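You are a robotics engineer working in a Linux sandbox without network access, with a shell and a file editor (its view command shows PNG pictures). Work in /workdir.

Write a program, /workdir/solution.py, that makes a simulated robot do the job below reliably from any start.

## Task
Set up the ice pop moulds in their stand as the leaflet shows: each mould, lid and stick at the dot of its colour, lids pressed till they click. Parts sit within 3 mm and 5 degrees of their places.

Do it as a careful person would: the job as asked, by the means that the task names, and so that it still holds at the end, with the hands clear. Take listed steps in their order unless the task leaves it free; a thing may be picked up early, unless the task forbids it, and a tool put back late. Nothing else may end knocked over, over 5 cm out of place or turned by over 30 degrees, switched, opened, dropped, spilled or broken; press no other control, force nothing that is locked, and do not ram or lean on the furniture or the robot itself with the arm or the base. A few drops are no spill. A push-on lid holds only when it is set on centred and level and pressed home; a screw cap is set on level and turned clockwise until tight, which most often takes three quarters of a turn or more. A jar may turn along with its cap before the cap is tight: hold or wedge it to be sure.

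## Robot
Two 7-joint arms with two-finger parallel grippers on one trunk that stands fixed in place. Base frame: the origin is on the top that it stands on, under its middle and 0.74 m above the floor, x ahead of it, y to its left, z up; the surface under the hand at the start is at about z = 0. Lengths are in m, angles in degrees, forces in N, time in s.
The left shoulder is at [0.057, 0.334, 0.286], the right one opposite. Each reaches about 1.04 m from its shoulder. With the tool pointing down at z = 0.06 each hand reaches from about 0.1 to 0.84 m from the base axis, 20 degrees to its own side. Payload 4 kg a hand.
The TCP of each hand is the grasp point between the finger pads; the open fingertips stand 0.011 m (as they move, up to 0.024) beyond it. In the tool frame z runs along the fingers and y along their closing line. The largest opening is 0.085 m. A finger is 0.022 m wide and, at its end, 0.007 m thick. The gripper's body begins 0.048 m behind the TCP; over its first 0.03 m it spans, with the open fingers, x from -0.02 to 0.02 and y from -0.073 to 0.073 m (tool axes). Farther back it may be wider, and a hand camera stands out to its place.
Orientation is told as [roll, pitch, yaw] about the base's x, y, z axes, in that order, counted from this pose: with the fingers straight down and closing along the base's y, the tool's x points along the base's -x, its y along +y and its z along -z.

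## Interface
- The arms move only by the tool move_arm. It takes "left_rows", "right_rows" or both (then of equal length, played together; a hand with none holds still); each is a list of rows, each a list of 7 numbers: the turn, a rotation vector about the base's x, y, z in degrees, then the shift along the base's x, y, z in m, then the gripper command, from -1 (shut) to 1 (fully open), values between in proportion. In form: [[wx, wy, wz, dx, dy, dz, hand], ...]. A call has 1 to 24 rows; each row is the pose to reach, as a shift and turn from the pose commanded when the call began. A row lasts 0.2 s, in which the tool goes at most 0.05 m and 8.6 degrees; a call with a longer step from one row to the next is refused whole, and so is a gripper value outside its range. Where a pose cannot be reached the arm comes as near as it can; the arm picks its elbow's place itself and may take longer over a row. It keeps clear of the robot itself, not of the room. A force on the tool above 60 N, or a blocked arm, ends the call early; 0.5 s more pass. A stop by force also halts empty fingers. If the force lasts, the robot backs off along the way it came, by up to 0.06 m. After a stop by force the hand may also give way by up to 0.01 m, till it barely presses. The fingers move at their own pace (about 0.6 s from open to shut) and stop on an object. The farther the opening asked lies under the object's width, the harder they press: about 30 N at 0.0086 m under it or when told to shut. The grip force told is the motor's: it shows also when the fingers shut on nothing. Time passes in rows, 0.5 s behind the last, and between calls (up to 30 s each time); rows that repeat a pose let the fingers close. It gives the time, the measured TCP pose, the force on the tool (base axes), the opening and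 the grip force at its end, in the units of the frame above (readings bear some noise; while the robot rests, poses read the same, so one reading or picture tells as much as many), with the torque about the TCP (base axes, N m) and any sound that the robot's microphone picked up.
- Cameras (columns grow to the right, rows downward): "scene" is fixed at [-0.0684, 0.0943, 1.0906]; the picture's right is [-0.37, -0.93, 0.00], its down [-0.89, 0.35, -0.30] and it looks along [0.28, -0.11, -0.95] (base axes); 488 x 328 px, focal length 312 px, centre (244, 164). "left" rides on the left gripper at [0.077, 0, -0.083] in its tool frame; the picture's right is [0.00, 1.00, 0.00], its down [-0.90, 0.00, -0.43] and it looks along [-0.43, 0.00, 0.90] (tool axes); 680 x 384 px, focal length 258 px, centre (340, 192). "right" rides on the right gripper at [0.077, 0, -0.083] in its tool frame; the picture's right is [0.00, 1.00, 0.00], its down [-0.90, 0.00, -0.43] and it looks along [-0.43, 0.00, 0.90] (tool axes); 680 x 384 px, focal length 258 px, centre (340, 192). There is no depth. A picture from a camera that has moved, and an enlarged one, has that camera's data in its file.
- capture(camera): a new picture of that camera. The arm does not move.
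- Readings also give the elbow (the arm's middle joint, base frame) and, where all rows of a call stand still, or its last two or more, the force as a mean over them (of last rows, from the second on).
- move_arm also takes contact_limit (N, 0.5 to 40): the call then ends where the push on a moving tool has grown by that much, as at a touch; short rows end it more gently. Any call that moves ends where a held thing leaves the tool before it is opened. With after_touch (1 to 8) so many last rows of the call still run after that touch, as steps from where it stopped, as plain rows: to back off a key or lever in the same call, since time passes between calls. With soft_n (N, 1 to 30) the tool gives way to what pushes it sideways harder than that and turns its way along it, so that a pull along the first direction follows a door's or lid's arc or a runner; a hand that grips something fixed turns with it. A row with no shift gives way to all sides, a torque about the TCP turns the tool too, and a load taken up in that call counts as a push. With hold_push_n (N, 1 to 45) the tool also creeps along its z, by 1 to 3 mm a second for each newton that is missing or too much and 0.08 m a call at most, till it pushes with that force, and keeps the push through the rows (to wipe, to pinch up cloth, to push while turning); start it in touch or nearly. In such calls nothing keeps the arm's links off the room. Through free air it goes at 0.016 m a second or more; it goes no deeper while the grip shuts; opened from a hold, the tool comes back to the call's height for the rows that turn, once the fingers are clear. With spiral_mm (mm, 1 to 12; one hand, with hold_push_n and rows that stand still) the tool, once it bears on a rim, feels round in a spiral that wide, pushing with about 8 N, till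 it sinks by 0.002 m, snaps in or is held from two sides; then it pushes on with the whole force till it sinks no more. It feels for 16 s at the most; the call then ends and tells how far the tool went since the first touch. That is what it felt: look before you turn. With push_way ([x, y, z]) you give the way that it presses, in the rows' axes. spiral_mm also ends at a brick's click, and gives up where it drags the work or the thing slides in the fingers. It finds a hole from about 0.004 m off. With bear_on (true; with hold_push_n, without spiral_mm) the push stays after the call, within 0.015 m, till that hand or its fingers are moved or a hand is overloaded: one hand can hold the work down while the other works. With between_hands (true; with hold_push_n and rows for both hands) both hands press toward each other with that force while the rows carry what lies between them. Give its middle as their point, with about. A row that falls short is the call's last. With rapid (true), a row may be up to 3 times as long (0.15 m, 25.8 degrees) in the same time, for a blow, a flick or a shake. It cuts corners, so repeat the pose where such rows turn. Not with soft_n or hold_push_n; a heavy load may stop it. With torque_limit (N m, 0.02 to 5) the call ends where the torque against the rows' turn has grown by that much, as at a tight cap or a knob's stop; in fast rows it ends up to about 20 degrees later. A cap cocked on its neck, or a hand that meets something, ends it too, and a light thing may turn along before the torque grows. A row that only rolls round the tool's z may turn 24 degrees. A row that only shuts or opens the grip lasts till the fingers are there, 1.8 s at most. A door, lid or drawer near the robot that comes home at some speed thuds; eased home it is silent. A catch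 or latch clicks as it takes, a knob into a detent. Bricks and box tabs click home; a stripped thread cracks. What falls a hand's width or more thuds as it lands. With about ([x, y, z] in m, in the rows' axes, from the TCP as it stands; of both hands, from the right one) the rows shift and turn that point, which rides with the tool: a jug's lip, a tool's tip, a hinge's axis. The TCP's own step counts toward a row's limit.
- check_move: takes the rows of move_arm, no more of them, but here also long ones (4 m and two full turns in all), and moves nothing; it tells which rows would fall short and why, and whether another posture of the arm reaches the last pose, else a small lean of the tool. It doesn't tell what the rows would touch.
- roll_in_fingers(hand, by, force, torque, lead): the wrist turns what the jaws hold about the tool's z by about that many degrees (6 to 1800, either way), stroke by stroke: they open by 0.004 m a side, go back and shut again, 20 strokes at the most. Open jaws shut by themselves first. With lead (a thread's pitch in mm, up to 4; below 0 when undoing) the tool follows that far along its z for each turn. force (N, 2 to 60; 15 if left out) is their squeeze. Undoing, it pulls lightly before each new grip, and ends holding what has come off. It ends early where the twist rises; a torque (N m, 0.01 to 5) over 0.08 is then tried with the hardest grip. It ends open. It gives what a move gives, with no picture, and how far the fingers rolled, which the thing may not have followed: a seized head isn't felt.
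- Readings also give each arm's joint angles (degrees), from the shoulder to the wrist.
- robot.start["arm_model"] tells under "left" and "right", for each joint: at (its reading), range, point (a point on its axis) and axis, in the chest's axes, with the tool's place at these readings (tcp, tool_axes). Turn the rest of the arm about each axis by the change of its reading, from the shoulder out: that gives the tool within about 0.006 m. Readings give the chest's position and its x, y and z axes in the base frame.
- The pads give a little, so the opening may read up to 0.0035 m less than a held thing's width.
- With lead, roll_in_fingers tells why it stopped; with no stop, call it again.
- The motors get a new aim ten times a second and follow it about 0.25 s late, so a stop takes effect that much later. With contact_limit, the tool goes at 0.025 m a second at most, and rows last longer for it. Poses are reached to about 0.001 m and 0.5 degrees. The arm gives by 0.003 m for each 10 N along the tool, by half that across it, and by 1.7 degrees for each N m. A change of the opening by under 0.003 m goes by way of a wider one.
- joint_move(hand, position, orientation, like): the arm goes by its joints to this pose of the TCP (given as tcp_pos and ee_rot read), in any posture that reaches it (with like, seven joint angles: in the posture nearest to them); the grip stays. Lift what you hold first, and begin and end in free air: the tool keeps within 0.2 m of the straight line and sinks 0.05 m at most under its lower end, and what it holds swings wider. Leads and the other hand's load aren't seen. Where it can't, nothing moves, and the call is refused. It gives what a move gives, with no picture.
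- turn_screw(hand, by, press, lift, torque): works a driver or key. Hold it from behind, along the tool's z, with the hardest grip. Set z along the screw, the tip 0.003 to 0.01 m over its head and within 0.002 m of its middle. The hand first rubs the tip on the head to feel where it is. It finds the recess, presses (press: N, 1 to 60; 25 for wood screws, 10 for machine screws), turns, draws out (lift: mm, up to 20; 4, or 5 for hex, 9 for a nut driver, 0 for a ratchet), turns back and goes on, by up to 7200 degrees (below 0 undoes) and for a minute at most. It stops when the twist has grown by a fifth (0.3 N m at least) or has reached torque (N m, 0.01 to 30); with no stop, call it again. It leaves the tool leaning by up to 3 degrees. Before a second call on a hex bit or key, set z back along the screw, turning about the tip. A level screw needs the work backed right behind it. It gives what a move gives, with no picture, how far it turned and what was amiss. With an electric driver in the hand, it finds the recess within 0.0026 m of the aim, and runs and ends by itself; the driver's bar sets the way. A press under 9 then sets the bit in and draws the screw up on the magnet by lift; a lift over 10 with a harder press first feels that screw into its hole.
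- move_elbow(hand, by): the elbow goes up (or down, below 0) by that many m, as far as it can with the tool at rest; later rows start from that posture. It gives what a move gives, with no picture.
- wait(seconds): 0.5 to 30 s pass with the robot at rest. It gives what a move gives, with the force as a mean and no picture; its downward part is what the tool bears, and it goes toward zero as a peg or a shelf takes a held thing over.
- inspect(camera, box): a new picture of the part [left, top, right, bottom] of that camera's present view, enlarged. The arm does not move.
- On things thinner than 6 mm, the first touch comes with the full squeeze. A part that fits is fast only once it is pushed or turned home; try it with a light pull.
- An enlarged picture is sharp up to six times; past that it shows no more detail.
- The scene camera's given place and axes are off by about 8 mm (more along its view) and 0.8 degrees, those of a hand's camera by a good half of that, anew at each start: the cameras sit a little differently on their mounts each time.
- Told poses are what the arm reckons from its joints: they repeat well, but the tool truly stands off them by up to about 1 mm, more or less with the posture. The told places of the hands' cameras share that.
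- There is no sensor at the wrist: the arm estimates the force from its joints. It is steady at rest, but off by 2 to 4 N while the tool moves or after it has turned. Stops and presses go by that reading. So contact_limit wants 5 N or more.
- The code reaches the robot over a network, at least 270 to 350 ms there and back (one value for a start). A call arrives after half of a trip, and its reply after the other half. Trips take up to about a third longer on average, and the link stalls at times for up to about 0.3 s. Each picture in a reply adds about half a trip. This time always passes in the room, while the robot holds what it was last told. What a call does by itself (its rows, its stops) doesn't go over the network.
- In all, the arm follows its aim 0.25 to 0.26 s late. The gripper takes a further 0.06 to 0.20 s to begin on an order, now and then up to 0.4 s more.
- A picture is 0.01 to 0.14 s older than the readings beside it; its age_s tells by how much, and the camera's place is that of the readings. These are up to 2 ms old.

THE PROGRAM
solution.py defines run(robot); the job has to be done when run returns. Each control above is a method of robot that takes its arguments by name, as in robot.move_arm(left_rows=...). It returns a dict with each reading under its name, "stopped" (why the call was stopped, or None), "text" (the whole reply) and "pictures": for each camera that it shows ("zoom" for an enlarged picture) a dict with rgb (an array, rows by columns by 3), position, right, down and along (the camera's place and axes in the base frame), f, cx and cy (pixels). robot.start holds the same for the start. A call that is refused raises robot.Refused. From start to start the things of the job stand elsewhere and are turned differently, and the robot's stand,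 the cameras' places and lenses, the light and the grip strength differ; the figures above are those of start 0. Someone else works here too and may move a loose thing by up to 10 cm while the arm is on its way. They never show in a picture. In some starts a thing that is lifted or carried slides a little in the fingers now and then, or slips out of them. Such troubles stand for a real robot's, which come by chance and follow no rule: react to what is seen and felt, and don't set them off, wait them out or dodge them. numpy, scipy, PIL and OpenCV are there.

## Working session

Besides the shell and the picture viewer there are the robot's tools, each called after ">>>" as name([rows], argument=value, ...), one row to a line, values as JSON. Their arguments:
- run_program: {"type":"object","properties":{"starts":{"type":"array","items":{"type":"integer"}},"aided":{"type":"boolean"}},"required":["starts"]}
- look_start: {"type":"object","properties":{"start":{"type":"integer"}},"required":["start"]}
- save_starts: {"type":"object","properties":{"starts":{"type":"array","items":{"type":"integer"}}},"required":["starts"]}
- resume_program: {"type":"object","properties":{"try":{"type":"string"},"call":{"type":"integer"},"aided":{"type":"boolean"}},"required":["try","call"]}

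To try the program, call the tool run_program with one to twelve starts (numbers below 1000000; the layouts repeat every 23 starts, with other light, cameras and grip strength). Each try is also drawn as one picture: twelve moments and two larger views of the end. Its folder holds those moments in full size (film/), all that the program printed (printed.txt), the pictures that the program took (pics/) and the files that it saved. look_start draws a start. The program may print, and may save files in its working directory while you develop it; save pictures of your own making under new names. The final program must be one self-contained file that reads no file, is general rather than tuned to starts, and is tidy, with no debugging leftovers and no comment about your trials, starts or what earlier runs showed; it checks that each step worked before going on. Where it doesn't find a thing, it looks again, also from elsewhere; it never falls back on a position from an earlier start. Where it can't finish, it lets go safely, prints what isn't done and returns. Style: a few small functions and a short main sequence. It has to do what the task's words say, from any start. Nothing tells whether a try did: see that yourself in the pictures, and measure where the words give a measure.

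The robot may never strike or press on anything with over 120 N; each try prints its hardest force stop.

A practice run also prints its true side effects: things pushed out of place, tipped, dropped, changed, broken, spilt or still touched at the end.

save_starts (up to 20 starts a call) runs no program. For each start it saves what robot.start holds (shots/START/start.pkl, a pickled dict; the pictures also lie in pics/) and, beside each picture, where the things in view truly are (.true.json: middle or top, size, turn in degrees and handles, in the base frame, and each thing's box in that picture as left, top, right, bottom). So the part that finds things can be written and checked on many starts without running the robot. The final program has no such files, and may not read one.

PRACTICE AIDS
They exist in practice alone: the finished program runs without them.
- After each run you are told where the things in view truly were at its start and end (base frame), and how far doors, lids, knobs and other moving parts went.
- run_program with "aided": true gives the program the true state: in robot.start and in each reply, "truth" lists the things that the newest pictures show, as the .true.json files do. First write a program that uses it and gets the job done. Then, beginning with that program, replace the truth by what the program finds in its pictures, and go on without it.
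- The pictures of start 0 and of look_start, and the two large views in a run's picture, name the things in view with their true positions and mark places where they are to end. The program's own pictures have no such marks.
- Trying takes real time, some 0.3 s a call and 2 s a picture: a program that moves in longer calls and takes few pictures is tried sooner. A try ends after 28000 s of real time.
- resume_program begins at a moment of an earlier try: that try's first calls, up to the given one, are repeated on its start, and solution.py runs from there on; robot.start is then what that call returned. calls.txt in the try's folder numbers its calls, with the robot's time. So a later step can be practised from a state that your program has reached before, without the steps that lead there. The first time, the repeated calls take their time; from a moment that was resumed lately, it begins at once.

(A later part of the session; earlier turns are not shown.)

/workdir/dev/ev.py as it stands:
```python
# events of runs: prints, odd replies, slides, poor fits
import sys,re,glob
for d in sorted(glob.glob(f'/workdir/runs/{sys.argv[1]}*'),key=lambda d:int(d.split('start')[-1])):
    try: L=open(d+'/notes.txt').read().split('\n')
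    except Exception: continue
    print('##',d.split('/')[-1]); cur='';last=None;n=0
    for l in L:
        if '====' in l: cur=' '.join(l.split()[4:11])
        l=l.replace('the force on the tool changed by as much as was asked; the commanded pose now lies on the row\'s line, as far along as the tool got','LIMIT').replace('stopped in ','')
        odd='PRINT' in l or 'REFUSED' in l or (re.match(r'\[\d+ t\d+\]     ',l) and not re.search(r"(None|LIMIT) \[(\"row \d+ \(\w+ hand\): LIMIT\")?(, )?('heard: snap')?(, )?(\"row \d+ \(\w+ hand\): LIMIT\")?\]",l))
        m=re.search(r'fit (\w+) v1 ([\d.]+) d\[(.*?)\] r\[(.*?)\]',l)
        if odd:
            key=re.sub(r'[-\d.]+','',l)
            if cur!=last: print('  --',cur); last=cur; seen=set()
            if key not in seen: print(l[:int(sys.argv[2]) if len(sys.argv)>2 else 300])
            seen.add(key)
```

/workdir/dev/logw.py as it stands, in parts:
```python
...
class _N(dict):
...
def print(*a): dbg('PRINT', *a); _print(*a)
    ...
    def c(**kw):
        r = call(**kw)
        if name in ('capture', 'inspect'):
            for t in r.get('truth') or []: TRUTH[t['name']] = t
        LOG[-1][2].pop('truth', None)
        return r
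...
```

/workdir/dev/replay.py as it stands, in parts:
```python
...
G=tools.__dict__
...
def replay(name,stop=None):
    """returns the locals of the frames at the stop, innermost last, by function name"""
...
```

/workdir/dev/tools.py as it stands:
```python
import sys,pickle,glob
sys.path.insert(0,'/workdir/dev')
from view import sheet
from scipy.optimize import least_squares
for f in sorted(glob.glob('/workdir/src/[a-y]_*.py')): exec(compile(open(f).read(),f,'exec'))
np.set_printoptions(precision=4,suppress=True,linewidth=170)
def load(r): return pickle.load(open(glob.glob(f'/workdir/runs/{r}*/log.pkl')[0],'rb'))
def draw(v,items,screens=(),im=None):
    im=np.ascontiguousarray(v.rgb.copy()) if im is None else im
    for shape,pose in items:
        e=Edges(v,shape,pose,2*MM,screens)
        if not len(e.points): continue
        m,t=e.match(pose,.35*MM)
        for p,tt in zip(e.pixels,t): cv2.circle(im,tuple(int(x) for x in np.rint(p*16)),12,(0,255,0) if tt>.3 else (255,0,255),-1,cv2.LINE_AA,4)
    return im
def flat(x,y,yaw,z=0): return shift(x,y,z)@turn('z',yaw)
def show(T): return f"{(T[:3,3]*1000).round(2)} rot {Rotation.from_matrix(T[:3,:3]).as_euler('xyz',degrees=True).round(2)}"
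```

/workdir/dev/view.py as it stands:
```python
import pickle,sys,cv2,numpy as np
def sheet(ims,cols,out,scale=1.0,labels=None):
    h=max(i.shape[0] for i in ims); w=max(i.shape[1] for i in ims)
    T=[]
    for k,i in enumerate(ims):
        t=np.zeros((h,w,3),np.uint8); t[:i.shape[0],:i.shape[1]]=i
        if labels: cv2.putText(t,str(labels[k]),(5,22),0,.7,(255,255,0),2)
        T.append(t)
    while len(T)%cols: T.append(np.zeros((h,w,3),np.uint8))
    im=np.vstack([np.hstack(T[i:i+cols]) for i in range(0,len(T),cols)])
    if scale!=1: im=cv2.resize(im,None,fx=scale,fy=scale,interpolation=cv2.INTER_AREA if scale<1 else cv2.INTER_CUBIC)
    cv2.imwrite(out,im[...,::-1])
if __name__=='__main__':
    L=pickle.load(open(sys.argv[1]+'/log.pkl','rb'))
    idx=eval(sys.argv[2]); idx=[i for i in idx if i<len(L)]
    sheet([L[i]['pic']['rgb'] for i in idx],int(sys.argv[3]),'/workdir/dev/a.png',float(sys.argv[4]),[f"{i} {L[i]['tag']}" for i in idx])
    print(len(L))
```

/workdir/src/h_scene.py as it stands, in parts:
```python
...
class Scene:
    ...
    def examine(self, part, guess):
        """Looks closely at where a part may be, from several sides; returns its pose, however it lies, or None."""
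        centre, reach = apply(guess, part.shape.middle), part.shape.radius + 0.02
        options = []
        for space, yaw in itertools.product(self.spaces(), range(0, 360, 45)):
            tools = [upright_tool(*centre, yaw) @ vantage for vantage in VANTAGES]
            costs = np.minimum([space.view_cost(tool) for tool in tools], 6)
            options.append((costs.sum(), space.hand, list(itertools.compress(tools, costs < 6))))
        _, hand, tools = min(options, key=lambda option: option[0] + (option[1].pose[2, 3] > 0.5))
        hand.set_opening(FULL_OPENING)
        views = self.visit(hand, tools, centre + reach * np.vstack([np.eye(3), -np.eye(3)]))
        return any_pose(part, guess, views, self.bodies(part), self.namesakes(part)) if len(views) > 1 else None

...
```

```bash
cd /workdir; cat src/g_plan.py src/i_work.py
```

```text
# ---------------------------------------------------------------- room for an arm

LINK_RADIUS = 0.056
PARKED = np.array([-15.0, -20, 0, 60, 0, 90, 0])
STEEPEST = 57

Way = collections.namedtuple("Way", "postures room merit")


def link_points(side, joints, start=0.4):
    """Points along the middle of the arm, from a share of the upper arm to the back of the hand."""
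    tool, (top, elbow, wrist) = forward(side, joints)
    corners = np.array([top + start * (elbow - top), elbow, wrist, apply(tool, np.array([0, 0, -0.2]))])
    return np.vstack([corners, along(corners[:-1], corners[1:], 0.04)[0]])


def strain(joints):
    """A cost for joints near their ends, for a nearly straight wrist or elbow, and for reaching round the mast."""
    room = np.r_[(JOINT_LIMITS - np.abs(joints)) / [30, 20, 30, 8, 30, 10, 45], (joints[[3, 5]] - [20, 10]) / 20]
    cost = 1.5 * (np.maximum(0, 1 - room) ** 2).sum() + 0.3 * (joints[6] / 90) ** 2
    return np.inf if room.min() < 0 else cost + np.interp(joints[0], [60, 80, 105, 165], [0, 1, 1, 25])


class Space:
    """The room that a hand has among `bodies` and the other arm; beyond the table's `outline` there may be walls."""

    def __init__(self, hand, bodies, other_joints, outline):
        self.hand, self.side, self.outline = hand, hand.side, outline
        other = forward(-hand.side, other_joints)[0]
        self.bodies = [*bodies, (HAND_BACK, other), (fingers(60), other),
                       *((BALL, shift(*point)) for point in link_points(-hand.side, other_joints, 0.15))]
        self.middles = np.array([apply(pose, shape.middle) for shape, pose in self.bodies])
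        self.radii = np.array([shape.radius for shape, _ in self.bodies])

    def clearances(self, points, cap):
        """The distances, up to `cap`, from the points to the table and to the bodies that are near."""
        gaps = [points[:, 2].min()]
        apart = np.linalg.norm(self.middles - np.clip(self.middles, points.min(0), points.max(0)), axis=1)
        for shape, pose in itertools.compress(self.bodies, apart < self.radii + cap):
            local = (points - pose[:3, 3]) @ pose[:3, :3]
            local = local[(np.abs(local - shape.middle) < shape.half + cap).all(1)]
            gaps.append(shape.distance(local).min(initial=cap) if len(local) else cap)
        return np.minimum(gaps, cap)

    def leeway(self, points, cap):
        """The least distance, up to `cap`, from the points to the bodies."""
        return min(self.clearances(points, cap)[1:], default=cap)

    def crowding(self, points, least, ample):
        """A cost that rises as the points come nearer than `ample` to anything, without end at `least`."""
        gaps = self.clearances(points, ample)
        return np.inf if gaps.min() < least else (((ample - gaps) / (ample - least)) ** 2).sum()

    def outmost(self, joints):
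        """How far the arm stands out beyond the table, not counting the elbow as it folds back."""
        tool, (_, elbow, wrist) = forward(self.side, joints)
        elbow[0] = max(elbow[0], 0.06)
        return max(overhang(self.outline, apply(tool, HAND_BACK.points)).max(),
                   overhang(self.outline, np.array([elbow, wrist])).max() + LINK_RADIUS)

    def posture_cost(self, joints):
        if joints is None or strain(joints) == np.inf:
            return np.inf
        links = self.crowding(link_points(self.side, joints), LINK_RADIUS + 0.005, LINK_RADIUS + 0.04)
        return strain(joints) + links + np.interp(self.outmost(joints), [-0.02, 0, 0.02, 0.2], [0, 0.2, 0.7, 120])

    def easiest(self, tools):
        """The cost and the swivel of the elbow's best place for some tool poses."""
        best = np.inf, 0
        for swivel in (0, 25, -25, 50, -50):
            cost = abs(swivel) / 30
            for tool in tools:
                if cost < best[0]:
                    cost += self.posture_cost(backward(self.side, tool, swivel)) / len(tools)
            best = min(best, (cost, swivel))
        return best

    def reach_cost(self, tool, rise, way=UP):
        """The cost of the arm's coming down to a tool pose from `rise` above it."""
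        if tilt_of(tool @ DOWN) > STEEPEST:
            return np.inf
        tools = tool, raised(tool, rise, way)
        cost = sum(self.crowding(apply(pose, HAND_BACK.skin), 6 * MM, 30 * MM) for pose in tools) / 2
        return cost + self.easiest(tools)[0] if cost < np.inf else cost

    def view_cost(self, tool):
        """The cost of holding the open hand at a tool pose, well clear of everything."""
        points = apply(tool, fingers(round(FULL_OPENING / MM)).skin)
        return self.crowding(points, 15 * MM, 30 * MM) + self.reach_cost(tool, 0.01)

    def finger_cost(self, tool, opening, way=UP):
        points = apply(tool, fingers(round(opening / MM)).skin)
        return self.crowding(np.vstack([points, points + 0.03 * way]), 0.6 * MM, 10 * MM)

    def side_steps(self, tool, frame):
        """Tool poses to either side of `tool` along the y of `frame`, as far as there is room for hand and load."""
        skin, tools = self.hand.skin(), []
        for sign in (-1, 1):
            steps = [shift(*frame[:3, :2] @ [x, sign * y]) @ tool for y in (0.075, 0.055) for x in (0, 0.06, -0.06)]
            tools += [step for step in steps
                      if self.leeway(apply(step, skin), 0.02) > 0.015 and self.reach_cost(step, 0.01) < np.inf][:1]
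        return tools or [tool]

    def free_rise(self, tool, height):
        """How far the hand can go straight up from a tool pose, till all of it and its load are at `height`."""
        wanted = max(0.0, height - apply(tool, self.hand.skin())[:, 2].min())
        own = apply(tool, np.vstack([self.hand.body()[0].skin, HAND_BACK.skin]))
        least, reached = min(self.clearances(own, 0.006)) - 0.002, 0.0
        for rise in np.linspace(0, wanted, 2 + int(wanted / 0.02))[1:]:
            if self.easiest([raised(tool, rise)])[0] == np.inf or min(self.clearances(own + rise * UP, 0.006)) < least:
                break
            reached = rise
        return reached

    def least_room(self, postures, bounds, enough):
        """The closest that the arm comes to anything, or to `bounds` beyond the table; it stops under `enough`."""
        room, points = 0.02, self.hand.skin()
        steps = np.vstack([joint_steps(start, end) for start, end in zip(postures, postures[1:])])
        for joints in steps[:-1]:
            skin = apply(forward(self.side, joints)[0], points)
            room = min(room, skin[:, 2].min() - 0.02, bounds - self.outmost(joints), *self.clearances(skin, 0.02),
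                       *self.clearances(link_points(self.side, joints), LINK_RADIUS + 0.02) - LINK_RADIUS + 0.005)
            if room < enough:
                break
        return room

    def route(self, goal):
        """Postures that lead from the present one to one straight above a tool pose, clear of everything."""
        start, random = self.hand.joints, np.random.default_rng(0)
        back, arrival = [start, *self.hand.trail[::-1]], backward(self.side, goal, self.easiest([goal])[1])
        bounds = 0.02 + max(0.01, *(self.outmost(joints) for joints in (start, arrival) if joints is not None))

        def better(way, postures):
            detour = np.abs(np.diff(postures, axis=0)).sum() - np.abs(postures[-1] - start).sum()
            price = 0.03 * MM * detour + MM * (len(postures) - 3)
            room = self.least_room(postures, bounds, way.merit + price)
            return max(way, Way(postures, room, room - price), key=lambda each: each.merit)

        way = Way(None, -1.0, -1.0)
        for height in (CRUISE, 0.17, 0.23, 0.31):
            if way.room < 0.012:
                first, last = (raised(tool, self.free_rise(tool, height)) for tool in (self.hand.pose, goal))
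                up = backward(self.side, first, self.easiest([first])[1]) if height > CRUISE else None
                end = backward(self.side, last, self.easiest([goal, last])[1])
                if end is not None:
                    for lead in [[start] if up is None else [start, up]] + [back] * (height > 0.2):
                        way = better(way, [*lead, (lead[-1] + end) / 2, end])
        for _ in range(300 if way.postures else 0):
            middle = way.postures[-2] + random.normal(size=7) * [8, 8, 0, 8, 8, 10, 15]
            if way.room < 0.01 and strain(middle) < 3 and tilt_of(forward(self.side, middle)[0] @ DOWN) < 65:
                way = better(way, [*way.postures[:-2], middle, way.postures[-1]])
        if way.room < 0.003:
            raise Trouble(f"there is no clear way for the {self.hand.name} hand")
        return way.postures


# ---------------------------------------------------------------- choosing grasps

CRUISE, HOVER, RELEASE = 0.125, 0.05, 0.006
LEANS = (0, 12, -12, 24, -24, 35, -35, 45, -45)
PAD_POINTS = np.array([[x, 0, -z] for x in np.linspace(-0.011, 0.011, 23) for z in np.linspace(0, 0.02, 21)])
HALF_TURN = turn("z", 180)

Grasp = collections.namedtuple("Grasp", "tool width cost")
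Plan = collections.namedtuple("Plan", "space grasp opening way goal cost")


class Kind:
    """How a kind of part is gripped and fitted (mm, degrees).

    Standing, it is gripped from `floor` up; `widths` maps the turn of the closing line to the width across it,
    the preferred one first. Fallen, it is gripped at the height `waist`, where it has the `girths`. Each of the
    `tilts` is an axis, an angle at which it can be let go over the table, and the angle it comes to rest at.
    It goes `depth` into its support when lined up within `play`. Its turn as seen from afar may be off by `doubt`.
    """

    def __init__(self, shape, floor, widths, waist, girths, tilts, depth, play, doubt):
        self.shape, self.waist, self.girths, self.tilts = shape, waist * MM, girths, tilts
        self.floor, self.depth, self.play, self.doubt = floor * MM, depth * MM, play * MM, doubt
        self.grasps = []
        for (rank, spin), flip, lean in itertools.product(enumerate(widths), (0, 180), LEANS):
            width, tool = widths[spin] * MM, turn("z", spin + flip) @ DOWN @ turn("y", lean)
            pad = apply(tool, PAD_POINTS + tip_reach(width) * UP)
            rise = self.floor - pad[:, 2].min()
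            x, y, _ = pad[pad[:, 2] + rise < 2 * shape.half[2]].mean(0)
            self.grasps.append(Grasp(shift(-x, -y, rise) @ tool, width, 0.4 * rank + abs(lean) / 20))

    def waist_grasps(self, pose, space):
        """Grasps for a fallen part, each lifted just enough for the fingers to clear what the part lies on."""
        for spin, flip, lean in itertools.product(self.girths, (0, 180), range(-180, 180, 10)):
            width = self.girths[spin] * MM
            tool = shift(z=self.waist) @ turn("z", spin + flip) @ DOWN @ turn("y", lean)
            tool = tool @ shift(z=7 * MM - tip_reach(width))
            slant, closing = tilt_of(pose @ tool @ DOWN), tool[:3, 1]
            up = unit(pose[2, :3] - closing * (pose[2, :3] @ closing))
            for lifted in (raised(tool, lift * MM, up) for lift in range(12 if slant < STEEPEST else 0)):
                pad = apply(lifted, PAD_POINTS + [0, width / 2 - 0.5 * MM, tip_reach(width) - MM])
                area = (self.shape.distance(pad) < 0).sum()
                if area > 15 and space.finger_cost(pose @ lifted, width + RELEASE, -(pose @ tool)[:3, 2]) < np.inf:
                    yield Grasp(lifted, width, slant / 40 + 60 / area)
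                    break


def plans_for(spaces, pose, grasp, way, openings):
    """A grasp of a part that is at `pose` as a plan for each hand that can get there; they have no goal yet."""
    tool = pose @ grasp.tool
    cost, opening = min((spaces[0].finger_cost(tool, opening, way) + 0.3 * rank, opening)
                        for rank, opening in enumerate(openings))
    plans = [Plan(space, grasp, opening, way, None, grasp.cost + cost + space.reach_cost(tool, HOVER + 0.02, way))
             for space in spaces if cost < np.inf]
    return [plan for plan in plans if plan.cost < np.inf]


def picks(spaces, part, pose):
    """The ways for either hand to take a part that is at `pose`, cheapest first."""
    if part.shape.lowest(pose) < 4 * MM:
        pose = raised(pose, -part.shape.lowest(pose))
    plans, tilt = [], tilt_of(pose)
    for grasp in part.kind.grasps * int(tilt < 30) + list(part.kind.waist_grasps(pose, spaces[0]) if tilt > 10 else []):
        way = -(pose @ grasp.tool)[:3, 2] if tilt > 10 else UP
        plans += plans_for(spaces, pose, grasp, way, [grasp.width + 0.014, grasp.width + RELEASE])
    return sorted(plans, key=lambda plan: plan.cost)


def presses(spaces, part):
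    """The ways for either hand to set its shut fingers on top of a part, cheapest first."""
    skin, tips, plans = apply(part.pose, part.shape.skin), pads(0.0).points, []
    for share, yaw, lean in itertools.product((0.3, 0.7), range(0, 360, 30), (0, 20, -20, 40, -40)):
        spot = apply(part.pose, 2 * share * part.shape.middle)
        spot[2] = skin[np.linalg.norm(skin[:, :2] - spot[:2], axis=1) < 0.012, 2].max()
        tool = upright_tool(0, 0, 0, yaw) @ turn("y", lean)
        points = apply(tool, tips)
        tool = shift(*spot - points[points[:, 2] < points[:, 2].min() + 0.1 * MM].mean(0)) @ tool
        touch = Grasp(inv(part.pose) @ tool, 0.0, 4 + abs(lean) / 40)
        plans += plans_for(spaces, part.pose, touch, -tool[:3, 2], [0.0])
    return sorted(plans, key=lambda plan: plan.cost)


def cheapest(plans, goals, rise):
    """The best way to carry on one of the plans, so that the part comes down to one of the goals from `rise`."""
    best = Plan(*[None] * 5, np.inf)
    for plan, goal in itertools.product(plans, goals):
        cost, tool = plan.cost, goal @ plan.grasp.tool
        if cost < best.cost:
            cost += plan.space.reach_cost(tool, rise)
        if cost < best.cost:
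            cost += plan.space.finger_cost(tool, plan.grasp.width + RELEASE)
        if cost < best.cost:
            best = plan._replace(goal=goal, cost=cost)
    return best


def relays(plans, part, space):
    """Plans to let a part go over a free patch of the table, each with the pose that it comes to rest in."""
    random, lying = np.random.default_rng(0), shift(*-part.pose[:3, 3]) @ part.pose
    attitudes = [(turn(axis, sign * tilt), turn(axis, sign * rest))
                 for axis, tilt, rest in part.kind.tilts for sign in (1, -1)[:1 + (tilt > 0)]] + [(lying, lying)]
    for _ in range(200):
        place = shift(random.uniform(0.15, 0.75), random.uniform(-0.5, 0.5)) @ turn("z", random.uniform(0, 360))
        under_open_sky = space.leeway(apply(place, 0.3 * UP[None]), 0.16) > 0.15
        for attitude in attitudes * int(under_open_sky):
            poses = [place @ a @ shift(*-part.shape.middle) for a in attitude]
            release, rest = (raised(pose, MM - part.shape.lowest(pose)) for pose in poses)
            points = apply(release, part.shape.skin)
            if overhang(space.outline, points).max() < -0.1 and space.leeway(points, 0.035) > 0.03:
                yield cheapest(plans, [release], HOVER), rest


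def drags(spaces, part, failed):
    """Plans to draw a part out along the table, each with the pose that it ends in."""
    space, plans, skin = spaces[0], distrusted(presses(spaces, part), failed), apply(part.pose, part.shape.skin)
    for heading, length in itertools.product(range(0, 360, 30), (0.04, 0.09)):
        step = length * turn("z", heading)[:3, 0]
        path = np.vstack([skin + share * step for share in np.linspace(0.2, 1, 5)])
        if skin[:, 2].min() < 0.012 and overhang(space.outline, path).max() < -0.05 and space.leeway(path, MM) > -MM:
            halfway, end = (shift(*share * step) @ part.pose for share in (0.5, 1))
            clear = [plan for plan in plans[:40] if space.finger_cost(halfway @ plan.grasp.tool, 0.0) < np.inf]
            yield cheapest(clear, [end], HOVER), end


def hindrance(part, grasp):
    """A cost for fitting a part with fingers that reach down to its support, or with a camera that it blinds."""
    if pads(grasp.width).lowest(grasp.tool) < min(part.kind.floor, part.kind.depth) - 0.5 * MM:
        return np.inf
    sight = unit((grasp.tool @ MOUNT)[:3, 3] - 2 * part.shape.middle)
    return 8 * max(0.0, 1 - np.arccos(sight[2]) / (22 * DEG))


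def seating(plans, part, seat):
    """The best of the plans, carried on to the part's seat."""
    plans = [plan._replace(cost=plan.cost + hindrance(part, plan.grasp)) for plan in plans]
    return cheapest(plans, [seat, seat @ HALF_TURN], part.kind.depth + 0.035)


def prospect(spaces, part, pose, seat):
    """About what it costs to bring a part from `pose` to its seat, at once or by way of turning it on the table."""
    plans = picks(spaces, part, pose)
    turned = [12 + plan.cost + max(0, tilt_of(plan.grasp.tool @ DOWN) - 35) / 8 for plan in plans]
    return min([seating(plans, part, seat).cost, *turned])


def distrusted(plans, failed):
    """The plans, made dearer for a hand that has failed, the more so in a like grasp."""
    def surcharge(plan):
        alike = [gap(plan.grasp.tool, old.grasp.tool)[1] < 30 for old in failed if old.space.hand is plan.space.hand]
        return 0.5 * len(alike) + 1.5 * sum(alike)

    return [plan._replace(cost=plan.cost + surcharge(plan)) for plan in plans]


def choose(spaces, part, seat, failed):
    """The plan for a part: straight to its seat or, where that is hard, first to a better place on the table.

    Also tells which of the two it is.
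    """
    plans = [plan._replace(cost=plan.cost + 0.3 * (plan.space.hand.pose[2, 3] > 0.5))
             for plan in distrusted(picks(spaces, part, part.pose), failed)]
    best = direct = seating(distrusted(plans, failed), part, seat)
    for bar, moves in ((7, relays(plans, part, spaces[0])), (15 if failed else 30, drags(spaces, part, failed))):
        ranked = sorted(moves if best.cost > bar else [], key=lambda entry: entry[0].cost + tilt_of(entry[1]) / 15)
        for move, rest in ranked[:16]:
            if move.cost + 4 < best.cost:
                move = move._replace(cost=move.cost + 2 + prospect(spaces, part, rest, seat))
                best = min(best, move, key=lambda plan: plan.cost)
    if best.cost == np.inf:
        raise Trouble("no hand can get at it")
    return best, best is direct


# ---------------------------------------------------------------- taking and fitting a part

DRAG, TOUCH, PRESS = 5.0, 8.0, 35.0
TRIES, PATIENCE = 10, 20


def sight(scene, hand, part, reach):
    """Measures a part that lies under the hand."""
    view, screens = hand.look(apply(part.pose, part.shape.points)), scene.bodies(part)
    starts = [(raised(part.pose, rise * MM), slack) for rise, slack in ((0, 1), (0, 5), (2, 5), (-2, 5))]
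    pose, share = best_fit(settle(part.shape, start, [view], reach, part.kind.doubt, screens, slack)
                           for start, slack in starts)
    if share < 0.6 or part.paint_seen(pose, [view], screens)[0] < 0.3:
        part.pose = None
        raise Trouble("it is not where it was")
    part.pose = pose


def squared(held):
    """A part's pose in the tool frame, moved to lie flat against the pads and midway between them."""
    axis = held[:3, np.abs(held[1, :3]).argmax()]
    held = held.copy()
    held[:3, :3] = Rotation.from_rotvec(np.cross(axis * np.sign(axis[1]), [0, 1, 0])).as_matrix() @ held[:3, :3]
    held[1, 3] = 0.0
    return held


def check_hold(hand, plan):
    if abs(hand.opening - plan.grasp.width) > 4 * MM:
        raise Trouble("it is not between the fingers")


def approach(scene, part, plan):
    """Brings the hand to above a part, and measures the part from there."""
    hand = plan.space.hand
    scene.park(scene.other(hand))
    hand.set_opening(plan.opening)
    scene.travel(hand, raised(part.pose @ plan.grasp.tool, HOVER, plan.way))
    sight(scene, hand, part, 8)


def drag(scene, part, plan):
    """Sets the shut fingers on a part and draws it along the table."""
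    hand, step = plan.space.hand, plan.goal @ inv(part.pose)
    approach(scene, part, plan)
    touch = part.pose @ plan.grasp.tool
    hand.follow([raised(touch, 0.03, plan.way), raised(touch, 0.005), raised(touch, -0.006)], contact_limit=TOUCH)
    if gap(hand.pose, touch)[0] > 5 * MM:
        raise Trouble("the fingers don't come to bear on it")
    hand.follow([step @ hand.pose], speed=0.1, hold_push_n=DRAG, push_way=[0, 0, -1])
    hand.rise(HOVER)


def fetch(scene, part, plan):
    """Takes a part up, by pictures from above it and from around it."""
    hand, tool = plan.space.hand, plan.grasp.tool
    approach(scene, part, plan)
    hand.follow([raised(part.pose @ tool, 0.03, plan.way), part.pose @ tool], contact_limit=TOUCH)
    sight(scene, hand, part, 3)
    if gap(hand.pose, part.pose @ tool)[0] > 1.2 * MM:
        hand.follow([part.pose @ tool], contact_limit=TOUCH)
    if gap(hand.pose, part.pose @ tool)[0] > 3 * MM:
        raise Trouble("the fingers don't get round it")
    hand.load, hand.held = part, squared(inv(hand.pose) @ part.pose)
    part.origin, part.pose = part.pose, None
    hand.set_opening(0.0)
    check_hold(hand, plan)
    hand.go([raised(hand.pose, 0.045, plan.way)], speed=0.5)
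    check_hold(hand, plan)


def measure_load(hand, view):
    """Finds how the part sits in the fingers, where it may have slid and turned."""
    pivot = view.tool @ shift(0, 0, tip_reach(hand.opening) - 6 * MM)
    last = inv(pivot) @ view.tool @ squared(hand.held)
    starts = [(0, None)] + [(angle, [10, 0, 10, 0, 5, 0]) for angle in (0, 8, -8, 16, -16, 25, -25, 35, -35)]
    pose, share = best_fit(fit(hand.load.shape, pivot @ turn("y", angle) @ last, [view], [3, 0.7, 3, 0.5, 4, 0.4],
                               search, (), pivot) for angle, search in starts)
    if share < 0.65:
        raise Trouble("it doesn't show clearly in the fingers")
    hand.held = inv(view.tool) @ pose
    view.screens.append((hand.load.shape, pose))


def set_down(scene, plan, goal):
    """Lowers the held part onto the table, or back to where it was taken from, and lets go."""
    hand = plan.space.hand
    scene.travel(hand, raised(goal @ inv(hand.held), HOVER))
    check_hold(hand, plan)
    with contextlib.suppress(Trouble):
        measure_load(hand, hand.look(apply(hand.pose @ hand.held, hand.load.shape.points)))
    hand.follow([raised(goal @ inv(hand.held), height) for height in (0.04, -0.002)], contact_limit=TOUCH)
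    hand.release(plan.opening)


def sight_stand(scene, hand, vantages):
    """Measures the stand from the given tool poses."""
    views = []
    for vantage in vantages:
        scene.travel(hand, vantage)
        views.append(hand.look())
        views[-1].screens.append((hand.load.shape, hand.pose @ hand.held))
    pose, share = settle(scene.rack().shape, scene.stand.pose, views, 8, 3, scene.bodies(scene.stand, *scene.seated()))
    if share < 0.45:
        raise Trouble("the stand is not where it was")
    scene.place(scene.stand, pose)


def line_up(scene, part, plan):
    """Brings the held part to just above its support, by pictures of both; returns the pose it is to reach."""
    hand, support = plan.space.hand, part.support
    seat = inv(support.home) @ part.home if support is not scene.stand else part.home

    def over(height):
        return raised(base @ seat, part.kind.depth + height) @ inv(hand.held)

    base = support.pose
    sight_stand(scene, hand, plan.space.side_steps(over(0.035), base) if part is scene.plate else [over(0.035)])
    base, views = support.pose, []
    scene.travel(hand, over(0.035))
    for attempt in range(5):
        check_hold(hand, plan)
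        mouth = apply(raised(base @ seat, part.kind.depth), ring(0, 50, 70))
        views.append(hand.look(np.vstack([apply(hand.pose @ hand.held, part.shape.points), mouth])))
        measure_load(hand, views[-1])
        if part is not scene.plate:
            searches = [None] + [[reach, reach, 0, 0, 0, 0.7 if support is scene.plate else 3] for reach in (3, 7)]
            base, share = best_fit(fit(support.shape, base, views, [2, 2, 0.7, 0.3, 0.3, 2], search,
                                       scene.bodies(support)) for search in searches)
            if share < 0.65:
                raise Trouble("its place doesn't show clearly")
        miss = apply(over(0.005) @ hand.held, part.shape.points) - apply(hand.pose @ hand.held, part.shape.points)
        if attempt and np.abs(miss[:, :2]).max() < part.kind.play:
            break
        hand.go([over(0.012), over(0.005)], contact_limit=TOUCH)
    return base @ seat


def insert(scene, part, plan):
    """Lowers the held part into its place and presses a lid till it clicks; returns the pose it has reached."""
    hand = plan.space.hand
    seat = line_up(scene, part, plan)
    home, hand.clicked = seat @ inv(hand.held), False
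    hand.follow([raised(home, -0.006)], contact_limit=TOUCH)
    check_hold(hand, plan)
    if hand.pose[2, 3] > home[2, 3] + min(part.kind.depth / 2, 5 * MM) and not hand.clicked:
        raise Trouble("it doesn't go in")
    if part.shape is LID:
        touch = hand.pose
        hand.follow([raised(touch, -0.016)], contact_limit=PRESS / 2 if hand.clicked else PRESS)
        hand.follow([touch])
        if not hand.clicked:
            raise Trouble("it doesn't click")
    return seat


def is_at(pose, seat):
    return pose is not None and any(gap(pose, goal)[0] < 3 * MM and gap(pose, goal)[1] < 4
                                    for goal in (seat, seat @ HALF_TURN))


def check_seat(scene, hand, part, seat):
    """Looks whether a part that was let go sits in its place; in doubt, from several sides."""
    view, screens = hand.look(apply(seat, part.shape.points)), scene.bodies(part)
    pose, share = best_fit(fit(part.shape, seat, [view], [1, 1, 2, 1, 1, 2], search, screens)
                           for search in (None, [3, 3, 5, 0, 0, 0]))
    if share < 0.6 or not is_at(pose, seat):
        pose = scene.examine(part, seat)
    if pose is None and part.paint_seen(seat, [view], screens)[0] > 0.5:
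        pose = seat
    if not is_at(pose, seat):
        part.pose = pose
        raise Trouble("it doesn't sit in its place")


def fit_in(scene, part, plan):
    """Puts the held part in its place, with a second go if need be, lets go and checks that it stays there."""
    hand = plan.space.hand
    part.home = inv(scene.stand.pose) @ plan.goal
    try:
        seat = insert(scene, part, plan)
    except Trouble:
        check_hold(hand, plan)
        hand.rise(max(0.0, plan.goal[2, 3] + part.kind.depth + 0.035 - (hand.pose @ hand.held)[2, 3]))
        seat = insert(scene, part, plan)
    hand.set_opening(plan.grasp.width + RELEASE)
    hand.load, part.pose = None, seat
    hand.follow([raised(hand.pose, 0.045)], speed=0.6)
    check_seat(scene, hand, part, seat)
    part.seated = True


def let_go(scene, plan):
    """After a mishap: puts back what the hand still holds, or else down, and draws the open hand away."""
    hand = plan.space.hand
    part = hand.load
    with contextlib.suppress(Trouble):
        if part:
            check_hold(hand, plan)
            set_down(scene, plan, part.origin)
            part.pose = part.origin
            return
    with contextlib.suppress(Trouble):
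        if hand.load and hand.opening > 2 * MM:
            hand.follow([raised(hand.pose, -part.shape.lowest(hand.pose @ hand.held))], contact_limit=TOUCH)
    with contextlib.suppress(Trouble):
        hand.release(plan.opening)


def install(scene, part):
    """Brings a part to its place; after each mishap the table is looked over and a new plan is made."""
    failed, unsure = [], False
    for _ in range(TRIES):
        if scene.mishaps >= PATIENCE:
            return
        plan = None
        try:
            if unsure or part.pose is None:
                scene.search()
            if part.pose is None:
                raise Trouble("it is not to be seen")
            plan, direct = choose(scene.spaces(part), part, scene.stand.pose @ part.home, failed)
            if plan.grasp.width == 0:
                drag(scene, part, plan)
            else:
                fetch(scene, part, plan)
                if direct:
                    return fit_in(scene, part, plan)
                set_down(scene, plan, plan.goal)
            part.pose, unsure = scene.examine(part, plan.goal), False
        except Trouble as trouble:
            print(f"{part.name}: {trouble}")
            scene.mishaps += 1
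            if plan is None and (unsure or part.pose is None):
                return
            unsure = True
            if plan:
                let_go(scene, plan)
                failed.append(plan)


def run(robot):
    scene = Scene(robot)
    try:
        scene.first_survey()
        for stage in scene.stages:
            for part in stage + stage:
                if not part.seated and (part is scene.plate or part.support.seated):
                    install(scene, part)
        for hand in scene.hands:
            scene.park(hand)
    except Trouble as trouble:
        print(f"Stopped: {trouble}")
    undone = [part.name for part in scene.parts if not part.seated]
    print("Not in place: " + ", ".join(undone) if undone else "All parts are in place.")
```

```bash
cd /workdir/dev; python3 ov.py 025_start106 "range(474,490)" 2 1 ; cat ov.py replay.py; python3 ev.py 025 200 | head -40
```

```text
from tools import *
class Run:
    def __init__(s,name):
        s.dir=sorted(glob.glob(f'/workdir/runs/*{name}'))[-1]; s.d=pickle.load(open(s.dir+'/log.pkl','rb')); s.log=s.d['log']
        fs=[f for f in sorted(glob.glob(s.dir+'/pics/*.png'),key=lambda f:int(f.split('/')[-1].split('_')[0])) if '/000_' not in f]
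        idx=[i for i,l in enumerate(s.log) if l[0] in('capture','inspect') and isinstance(l[2],dict)]
        s.files=dict(zip(idx,fs)); s.complete=len(idx)==len(fs)
    def pic(s,i):
        p=dict(list(s.log[i][2]['pictures'].values())[0]); rgb=np.ascontiguousarray(cv2.imread(s.files[i])[...,::-1]); assert int(rgb.sum())==p['rgb'],'picture mismatch'; p['rgb']=rgb; return p
    def start(s):
        st=dict(s.d['start']); st['pictures']={k:{**p,'rgb':np.ascontiguousarray(cv2.imread(f'{s.dir}/pics/000_{k}.png')[...,::-1])} for k,p in st['pictures'].items()}; return st
    def overlay(s,n,gamma=.75):
        i=max(k for k in s.files if k<n); v=View(s.pic(i)); im=np.ascontiguousarray((255*(v.rgb/255.)**gamma).astype(np.uint8))
        for m,name,pose,share,cam in s.d['fits']:
            if m==i+1 and name!='other' and np.abs(cam-v.nominal).max()<.03: v.camera=cam; draw(v,[(globals()[name],pose)],im=im)
        return im
if __name__=='__main__':
    r=Run(sys.argv[1]); ns=eval(sys.argv[2]); cols=int(sys.argv[3]) if len(sys.argv)>3 else 3
    if isinstance(ns,range): ns=[i+1 for i in r.files if i+1 in ns]
    sheet([r.overlay(n) for n in ns],cols,'/workdir/dev/a.png',float(sys.argv[4]) if len(sys.argv)>4 else 1.0,ns)
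import tools
from ov import *
G=tools.__dict__
class Done(BaseException): pass
class Replay:
    class Refused(Exception): pass
    def __init__(s,run,stop=None): s.r=run; s.start=run.start(); s.i=0; s.stop=len(run.log) if stop is None else stop
    def __getattr__(s,name):
        def call(**kw):
            if s.i>=s.stop or s.r.log[s.i][0]!=name: raise Done(f'{s.i} {name}')
            rep=s.r.log[s.i][2]; s.i+=1
            if isinstance(rep,tuple): raise s.Refused(rep[1])
            rep=dict(rep)
            if name in('capture','inspect'): rep['pictures']={k:s.r.pic(s.i-1) for k in rep['pictures']}
            return rep
        return call
def replay(name,stop=None):
    """returns the locals of the frames at the stop, innermost last, by function name"""
    robot=Replay(Run(name),stop)
    try: G['run'](robot)
    except (Done,Exception) as e:
        print('stopped',robot.i,repr(e)); tb=e.__traceback__; fr={}
        while tb: fr[tb.tb_frame.f_code.co_name]=dict(tb.tb_frame.f_locals); tb=tb.tb_next
        return fr
## 025_start106
  -- plate right w58 o72 lean0 cost0.9 at
[44 t135]     right None None ['heard: thud'] [0.4036, -0.0466, 0.1481] F [1.8, 0.7, -1.4] w 0.0576
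[45 t136]     right None stopped (right hand): the held thing left the tool; the commanded pose is now the measured one [] [0.3993, -0.0436, 0.1472] F [-0.2, 0.3, -0.6] w 0.0
[45 t136] PRINT plate: it is not between the fingers
  -- plate left w58 o72 lean0 cost1.5 at
[85 t224]     left None stopped (left hand): the held thing left the tool; the commanded pose is now the measured one [] [0.3058, -0.0484, 0.1484] F [-1.1, -0.6, -2.6] w 0.0
[85 t224] PRINT plate: it is not between the fingers
  -- purple mould right w50 o64 lean35 cost3.4
[265 t534]     right 8.0 row 3 (right hand): the held thing left the tool; the commanded pose is now the measured one [] [0.2943, -0.1277, 0.1325] F [0.2, 0.3, 0.1] w 0.0
[265 t534] PRINT purple mould: it is not between the fingers
  -- red stick right w6 o20 lean0 cost0.5
[460 t870]     right None stopped (right hand): the held thing left the tool; the commanded pose is now the measured one ['heard: thud'] [0.2801, 0.0954, 0.2595] F [2.7, 0.5, -0.4] w 0.0
[460 t870] PRINT red stick: it is not between the fingers
[568 t1163] PRINT red stick: it is not to be seen
  -- purple stick right w6 o20 lean0 cost0.1
[774 t1635] PRINT red stick: it is not to be seen
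[776 t1643] PRINT Not in place: red stick
## 025_start226
  -- yellow mould left w50 o64 lean12 cost1.4
[120 t252]     left None stopped (left hand): the held thing left the tool; the commanded pose is now the measured one ['heard: thud'] [0.2178, 0.1916, 0.222] F [-1.5, -1.7, -2.2] w 0.0
[120 t252] PRINT yellow mould: it is not between the fingers
  -- purple stick right w6 o20 lean0 cost0.8
[514 t922] PRINT All parts are in place.
## 025_start231
  -- purple stick right w6 o20 lean0 cost0.1
[474 t850] PRINT All parts are in place.
## 025_start236
  -- purple stick right w6 o20 lean0 cost0.0
[459 t802] PRINT All parts are in place.
## 025_start237
  -- purple stick right w6 o20 lean0 cost0.5
[457 t823] PRINT All parts are in place.
## 025_start238
  -- yellow lid right w14 o28 lean45 cost7.4
[250 t500] PRINT yellow lid: there is no clear way for the right hand
  -- green lid right w24 o30 lean24 cost3.5
[328 t664] PRINT green lid: it is not where it was
  -- purple stick right w6 o20 lean0 cost0.1
[544 t1065] PRINT All parts are in place.
```

View /workdir/dev/a.png

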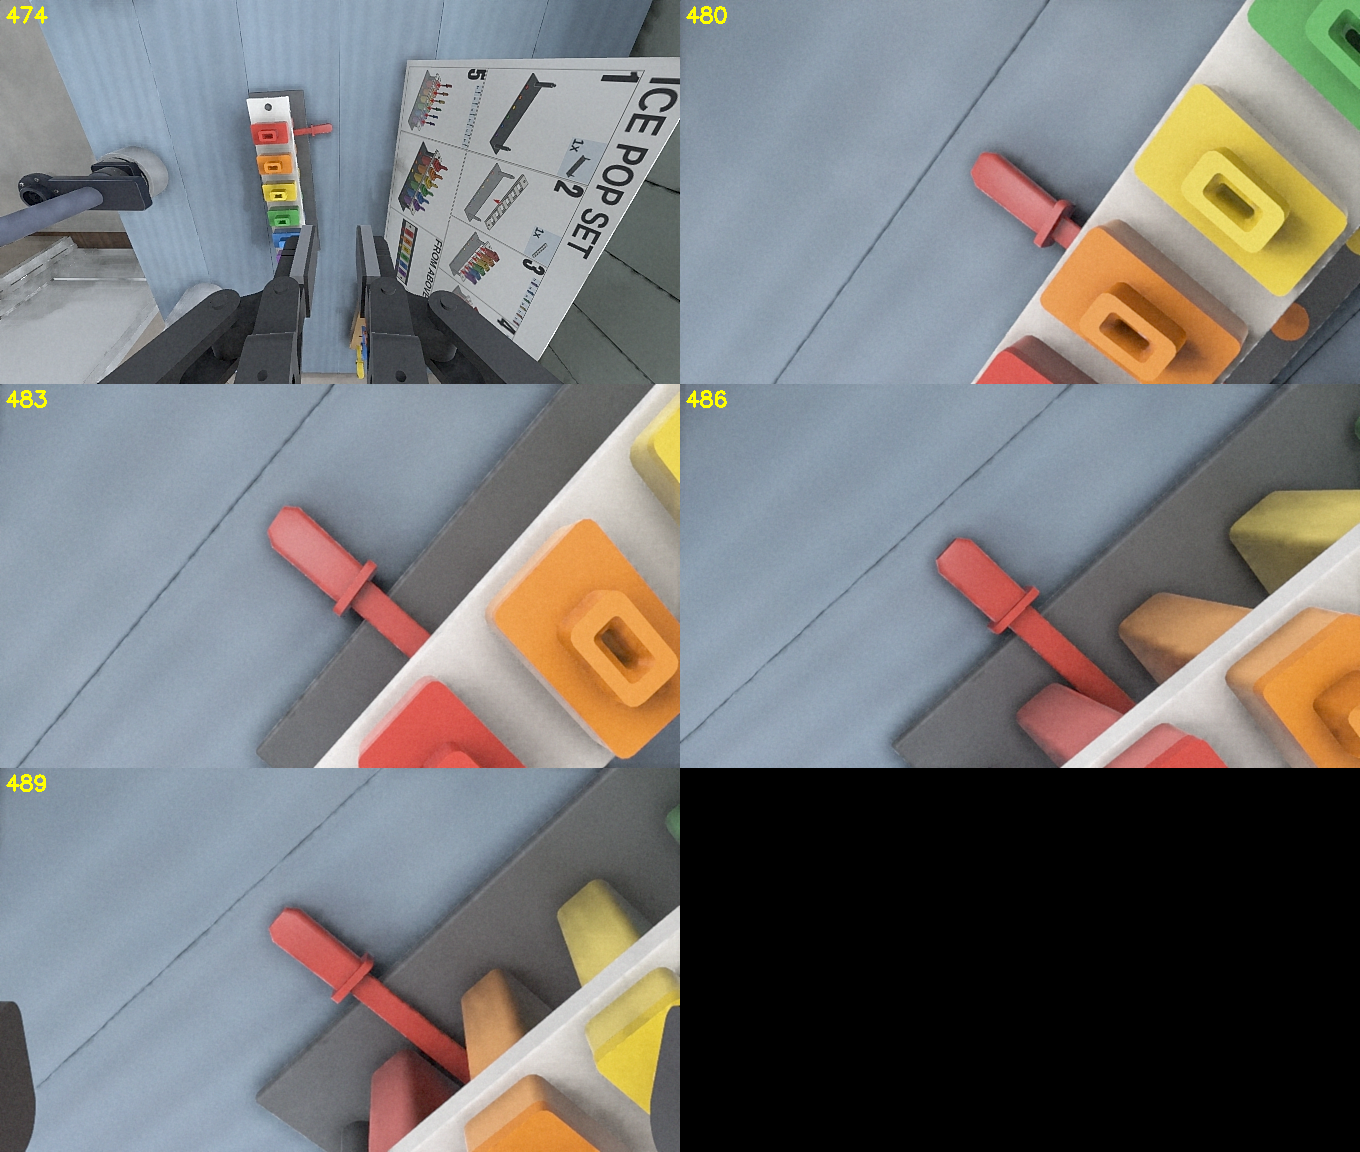

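```bash
cd /workdir/dev; cat tools.py | head -40; cat > g1.py <<'E'
from replay import *
import time
cases=[]
orig=G['any_pose']
def spy(thing,guess,views,screens,namesakes):
    res=orig(thing,guess,views,screens,namesakes)
    import copy
    cases.append((thing.name,guess.copy(),[copy.copy(v) for v in views],list(screens),list(namesakes),res))
    return res
G['any_pose']=spy
name=sys.argv[1]
replay(name,int(sys.argv[2]) if len(sys.argv)>2 else None)
print(name,[(c[0],c[5] is not None) for c in cases])
import pickle
def enc(b): return [([(s.low,s.high,s.rims) for s in sh.solids],sh.marks,sh.spacing,p) for sh,p in b]
out=[]
for n,g,vs,sc,nm,res in cases:
    out.append((n,g,[dict(d={k:v for k,v in w.__dict__.items() if k not in('screens','smooth')},screens=enc(w.screens)) for w in vs],enc(sc),enc(nm),res))
os.makedirs('cases',exist_ok=True)
pickle.dump(out,open(f'cases/{name}.pkl','wb'))
E
time python3 g1.py 025_start106 570
```

```text
import sys,pickle,glob
sys.path.insert(0,'/workdir/dev')
from view import sheet
from scipy.optimize import least_squares
for f in sorted(glob.glob('/workdir/src/[a-y]_*.py')): exec(compile(open(f).read(),f,'exec'))
np.set_printoptions(precision=4,suppress=True,linewidth=170)
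def load(r): return pickle.load(open(glob.glob(f'/workdir/runs/{r}*/log.pkl')[0],'rb'))
def draw(v,items,screens=(),im=None):
    im=np.ascontiguousarray(v.rgb.copy()) if im is None else im
    for shape,pose in items:
        e=Edges(v,shape,pose,2*MM,screens)
        if not len(e.points): continue
        m,t=e.match(pose,.35*MM)
        for p,tt in zip(e.pixels,t): cv2.circle(im,tuple(int(x) for x in np.rint(p*16)),12,(0,255,0) if tt>.3 else (255,0,255),-1,cv2.LINE_AA,4)
    return im
def flat(x,y,yaw,z=0): return shift(x,y,z)@turn('z',yaw)
def show(T): return f"{(T[:3,3]*1000).round(2)} rot {Rotation.from_matrix(T[:3,:3]).as_euler('xyz',degrees=True).round(2)}"
plate: it is not between the fingers
plate: it is not between the fingers
purple mould: it is not between the fingers
red stick: it is not between the fingers
red stick: it is not to be seen
stopped 570 Done('570 move_arm')
025_start106 [('plate', True), ('plate', True), ('purple mould', True), ('red stick', False), ('red stick', False), ('red stick', False), ('red stick', False)]Traceback (most recent call last):
  File "/workdir/dev/g1.py", line 19, in <module>
    os.makedirs('cases',exist_ok=True)
    ^^
NameError: name 'os' is not defined. Did you mean: 'vs'? Or did you forget to import 'os'?

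real	1m57.791s
user	3m0.470s
sys	0m9.729s
```

```bash
cd /workdir; cat src/f_hand.py; nproc; ls runs | tail -50 | tr '\n' ' '
```

```text
# ---------------------------------------------------------------- moving a hand

class Trouble(Exception):
    """A step did not work out; things have to be looked at and planned anew."""


class Refusal(Trouble):
    """The robot would not make a move."""


def spaced(poses, speed):
    """Poses one row apart along a path, with a soft start and stop."""
    steps = [step_of(inv(a) @ b) for a, b in zip(poses, poses[1:])]
    efforts = [max(np.linalg.norm(s[:3]) / 0.046, np.linalg.norm(s[3:]) / (8 * DEG), 1e-6) / speed for s in steps]
    marks = np.r_[0, np.cumsum(efforts)]
    count = int(np.ceil(marks[-1] + 1.2)) if marks[-1] > 0.4 else 1
    paces = np.minimum(1, 0.4 + 0.6 * np.minimum(np.arange(count), np.arange(count)[::-1]))
    result = []
    for mark in marks[-1] * np.cumsum(paces) / paces.sum():
        i = min(np.searchsorted(marks, mark, "right") - 1, len(steps) - 1)
        result.append(poses[i] @ nudge(steps[i] * (mark - marks[i]) / efforts[i]))
    return result


class Hand:
    """One arm with its gripper and camera.

    `load` is the part that it holds, `held` that part's pose in the tool frame, `trail` the postures of its last route.
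    """

    def __init__(self, robot, name):
        self.robot, self.name, self.side = robot, name, SIDE[name]
        self.correction, self.balance, self.mounts = np.eye(4), np.ones(3), []
        self.grip, self.load, self.held, self.clicked, self.trail = 1.0, None, None, False, []
        self.lens = View(robot.start["pictures"][name])
        self.note(robot.start)

    def note(self, reply):
        self.pose = shift(*reply[self.name + "_tcp_pos"])
        self.pose[:3, :3] = Rotation.from_euler("xyz", reply[self.name + "_ee_rot"], degrees=True).as_matrix()
        self.pose = self.reading = self.pose @ DOWN
        self.joints = np.array(reply[self.name + "_joint angles"])
        self.opening = reply[self.name + "_opening"]
        self.clicked |= any(line.startswith("heard") and ("snap" in line or "click" in line)
                            for line in reply["text"].splitlines())

    def call(self, control, **arguments):
        try:
            return getattr(self.robot, control)(**arguments)
        except self.robot.Refused as refusal:
            raise Refusal(f"the robot refuses: {refusal}") from refusal

    def order(self, control, **arguments):
        """Calls a control that moves the arm; tells whether the arm got to the end unhindered."""
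        reply = self.call(control, **arguments)
        self.note(reply)
        if "left the tool" in (reply["stopped"] or ""):
            raise Trouble("it slipped out of the fingers")
        return not reply["stopped"] and "out of reach" not in reply["text"]

    def rows(self, start, poses):
        turns = [Rotation.from_matrix(p[:3, :3] @ start[:3, :3].T).as_rotvec(degrees=True) for p in poses]
        return {self.name + "_rows": [[*map(float, np.r_[w, p[:3, 3] - start[:3, 3]]), self.grip]
                                      for w, p in zip(turns, poses)]}

    def follow(self, path, speed=1.0, **options):
        """Goes through the poses of `path`; tells whether it got to the end unhindered."""
        poses = [self.pose] + spaced([self.pose, *path], speed)
        for first in range(0, len(poses) - 1, 20):
            if not self.order("move_arm", **self.rows(poses[first], poses[first + 1:first + 21]), **options):
                return False
        self.pose = path[-1]
        return True

    def go(self, path, **options):
        if not self.follow(path, **options):
            raise Trouble(f"the {self.name} hand was held up")

    def rise(self, height):
        self.follow([raised(self.pose, height)])

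    def swing(self, joints):
        """Takes up a posture by moving the joints or, if the robot won't, by leading the tool the same way."""
        pose = forward(self.side, joints)[0] @ DOWN
        angles = Rotation.from_matrix(pose[:3, :3]).as_euler("xyz", degrees=True)
        try:
            if not self.order("joint_move", hand=self.name, position=pose[:3, 3].tolist(),
                              orientation=angles.tolist(), like=joints.tolist()):
                raise Trouble(f"the {self.name} hand was held up")
        except Refusal:
            self.go([forward(self.side, step)[0] for step in joint_steps(self.joints, joints)], speed=0.6)

    def set_opening(self, width):
        self.grip = float(np.clip(2 * width / FULL_OPENING - 1, -1, 1))
        self.follow([self.pose])

    def release(self, opening):
        """Opens the fingers and draws them back."""
        self.set_opening(opening)
        self.load = None
        self.follow([self.pose @ shift(z=-0.05)], speed=0.6)

    def body(self):
        return fingers(round(self.opening / MM)), self.pose

    def skin(self):
        """Points all over the hand and its load, in the tool frame."""
        load = [apply(self.held, self.load.shape.skin)] if self.load else []
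        return np.vstack([self.body()[0].skin, HAND_BACK.skin, *load])

    def box_around(self, points):
        self.lens.camera = self.pose @ MOUNT @ self.correction
        pixels, size = self.lens.project(points), np.array(self.lens.rgb.shape[1::-1])
        low, high = np.clip([pixels.min(0) - 14, pixels.max(0) + 14], 0, size)
        extent = size * np.clip(((high - low) / size).max(), 0.22, 1)
        corner = np.clip((low + high - extent) / 2, 0, size - extent)
        return [int(value) for value in np.r_[corner, corner + extent]]

    def look(self, points=None):
        """A new view, enlarged to the given points if there are any."""
        if points is None:
            picture = self.call("capture", camera=self.name)["pictures"][self.name]
        else:
            picture = self.call("inspect", camera=self.name, box=self.box_around(points))["pictures"]["zoom"]
        self.mounts.append(apply(inv(self.reading), np.array(picture["position"])))
        view = View(picture, np.median(self.mounts, axis=0))
        self.pose = view.tool
        view.camera, view.screens = view.nominal @ self.correction, [self.body()]
        view.classify(self.balance)
        return view
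2
021_start36 021_start38 022_start200 022_start201 022_start202 022_start203 022_start204 022_start205 022_start206 022_start207 022_start208 022_start209 022_start210 022_start211 023_start212 023_start213 023_start214 023_start215 023_start216 023_start217 023_start218 023_start219 023_start220 023_start221 023_start222 023_start223 024_start224 024_start225 024_start226 024_start227 024_start228 024_start229 024_start230 024_start231 024_start232 024_start233 024_start234 024_start235 025_start106 025_start226 025_start231 025_start236 025_start237 025_start238 025_start239 025_start240 025_start241 025_start242 025_start243 025_start244 
```

```bash
cd /workdir/dev; sed -i 's/^import time/import time,os/' g1.py; grep -l "not between\|slipped\|not where\|doesn't sit" ../runs/02[2-5]_*/printed.txt | cut -d/ -f3 | tr '\n' ' '; export OMP_NUM_THREADS=1 OPENBLAS_NUM_THREADS=1; (python3 g1.py 025_start106 | tail -2) & (python3 g1.py 025_start226 200| tail -2;  python3 g1.py 025_start238 360| tail -2); wait
```

```text
022_start200 022_start201 022_start203 022_start204 022_start205 022_start208 022_start209 022_start211 023_start213 023_start216 023_start218 023_start219 023_start220 024_start226 024_start227 024_start234 025_start106 025_start226 025_start238 025_start239 025_start241 025_start244 stopped 200 Done('200 move_arm')
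025_start226 [('yellow mould', True)]
stopped 360 Done('360 inspect')
025_start238 [('yellow lid', True), ('green lid', True)]
Not in place: red stick
025_start106 [('plate', True), ('plate', True), ('purple mould', True), ('red stick', False), ('red stick', False), ('red stick', False), ('red stick', False), ('red stick', False), ('red stick', False), ('red stick', False), ('red stick', False)]
```

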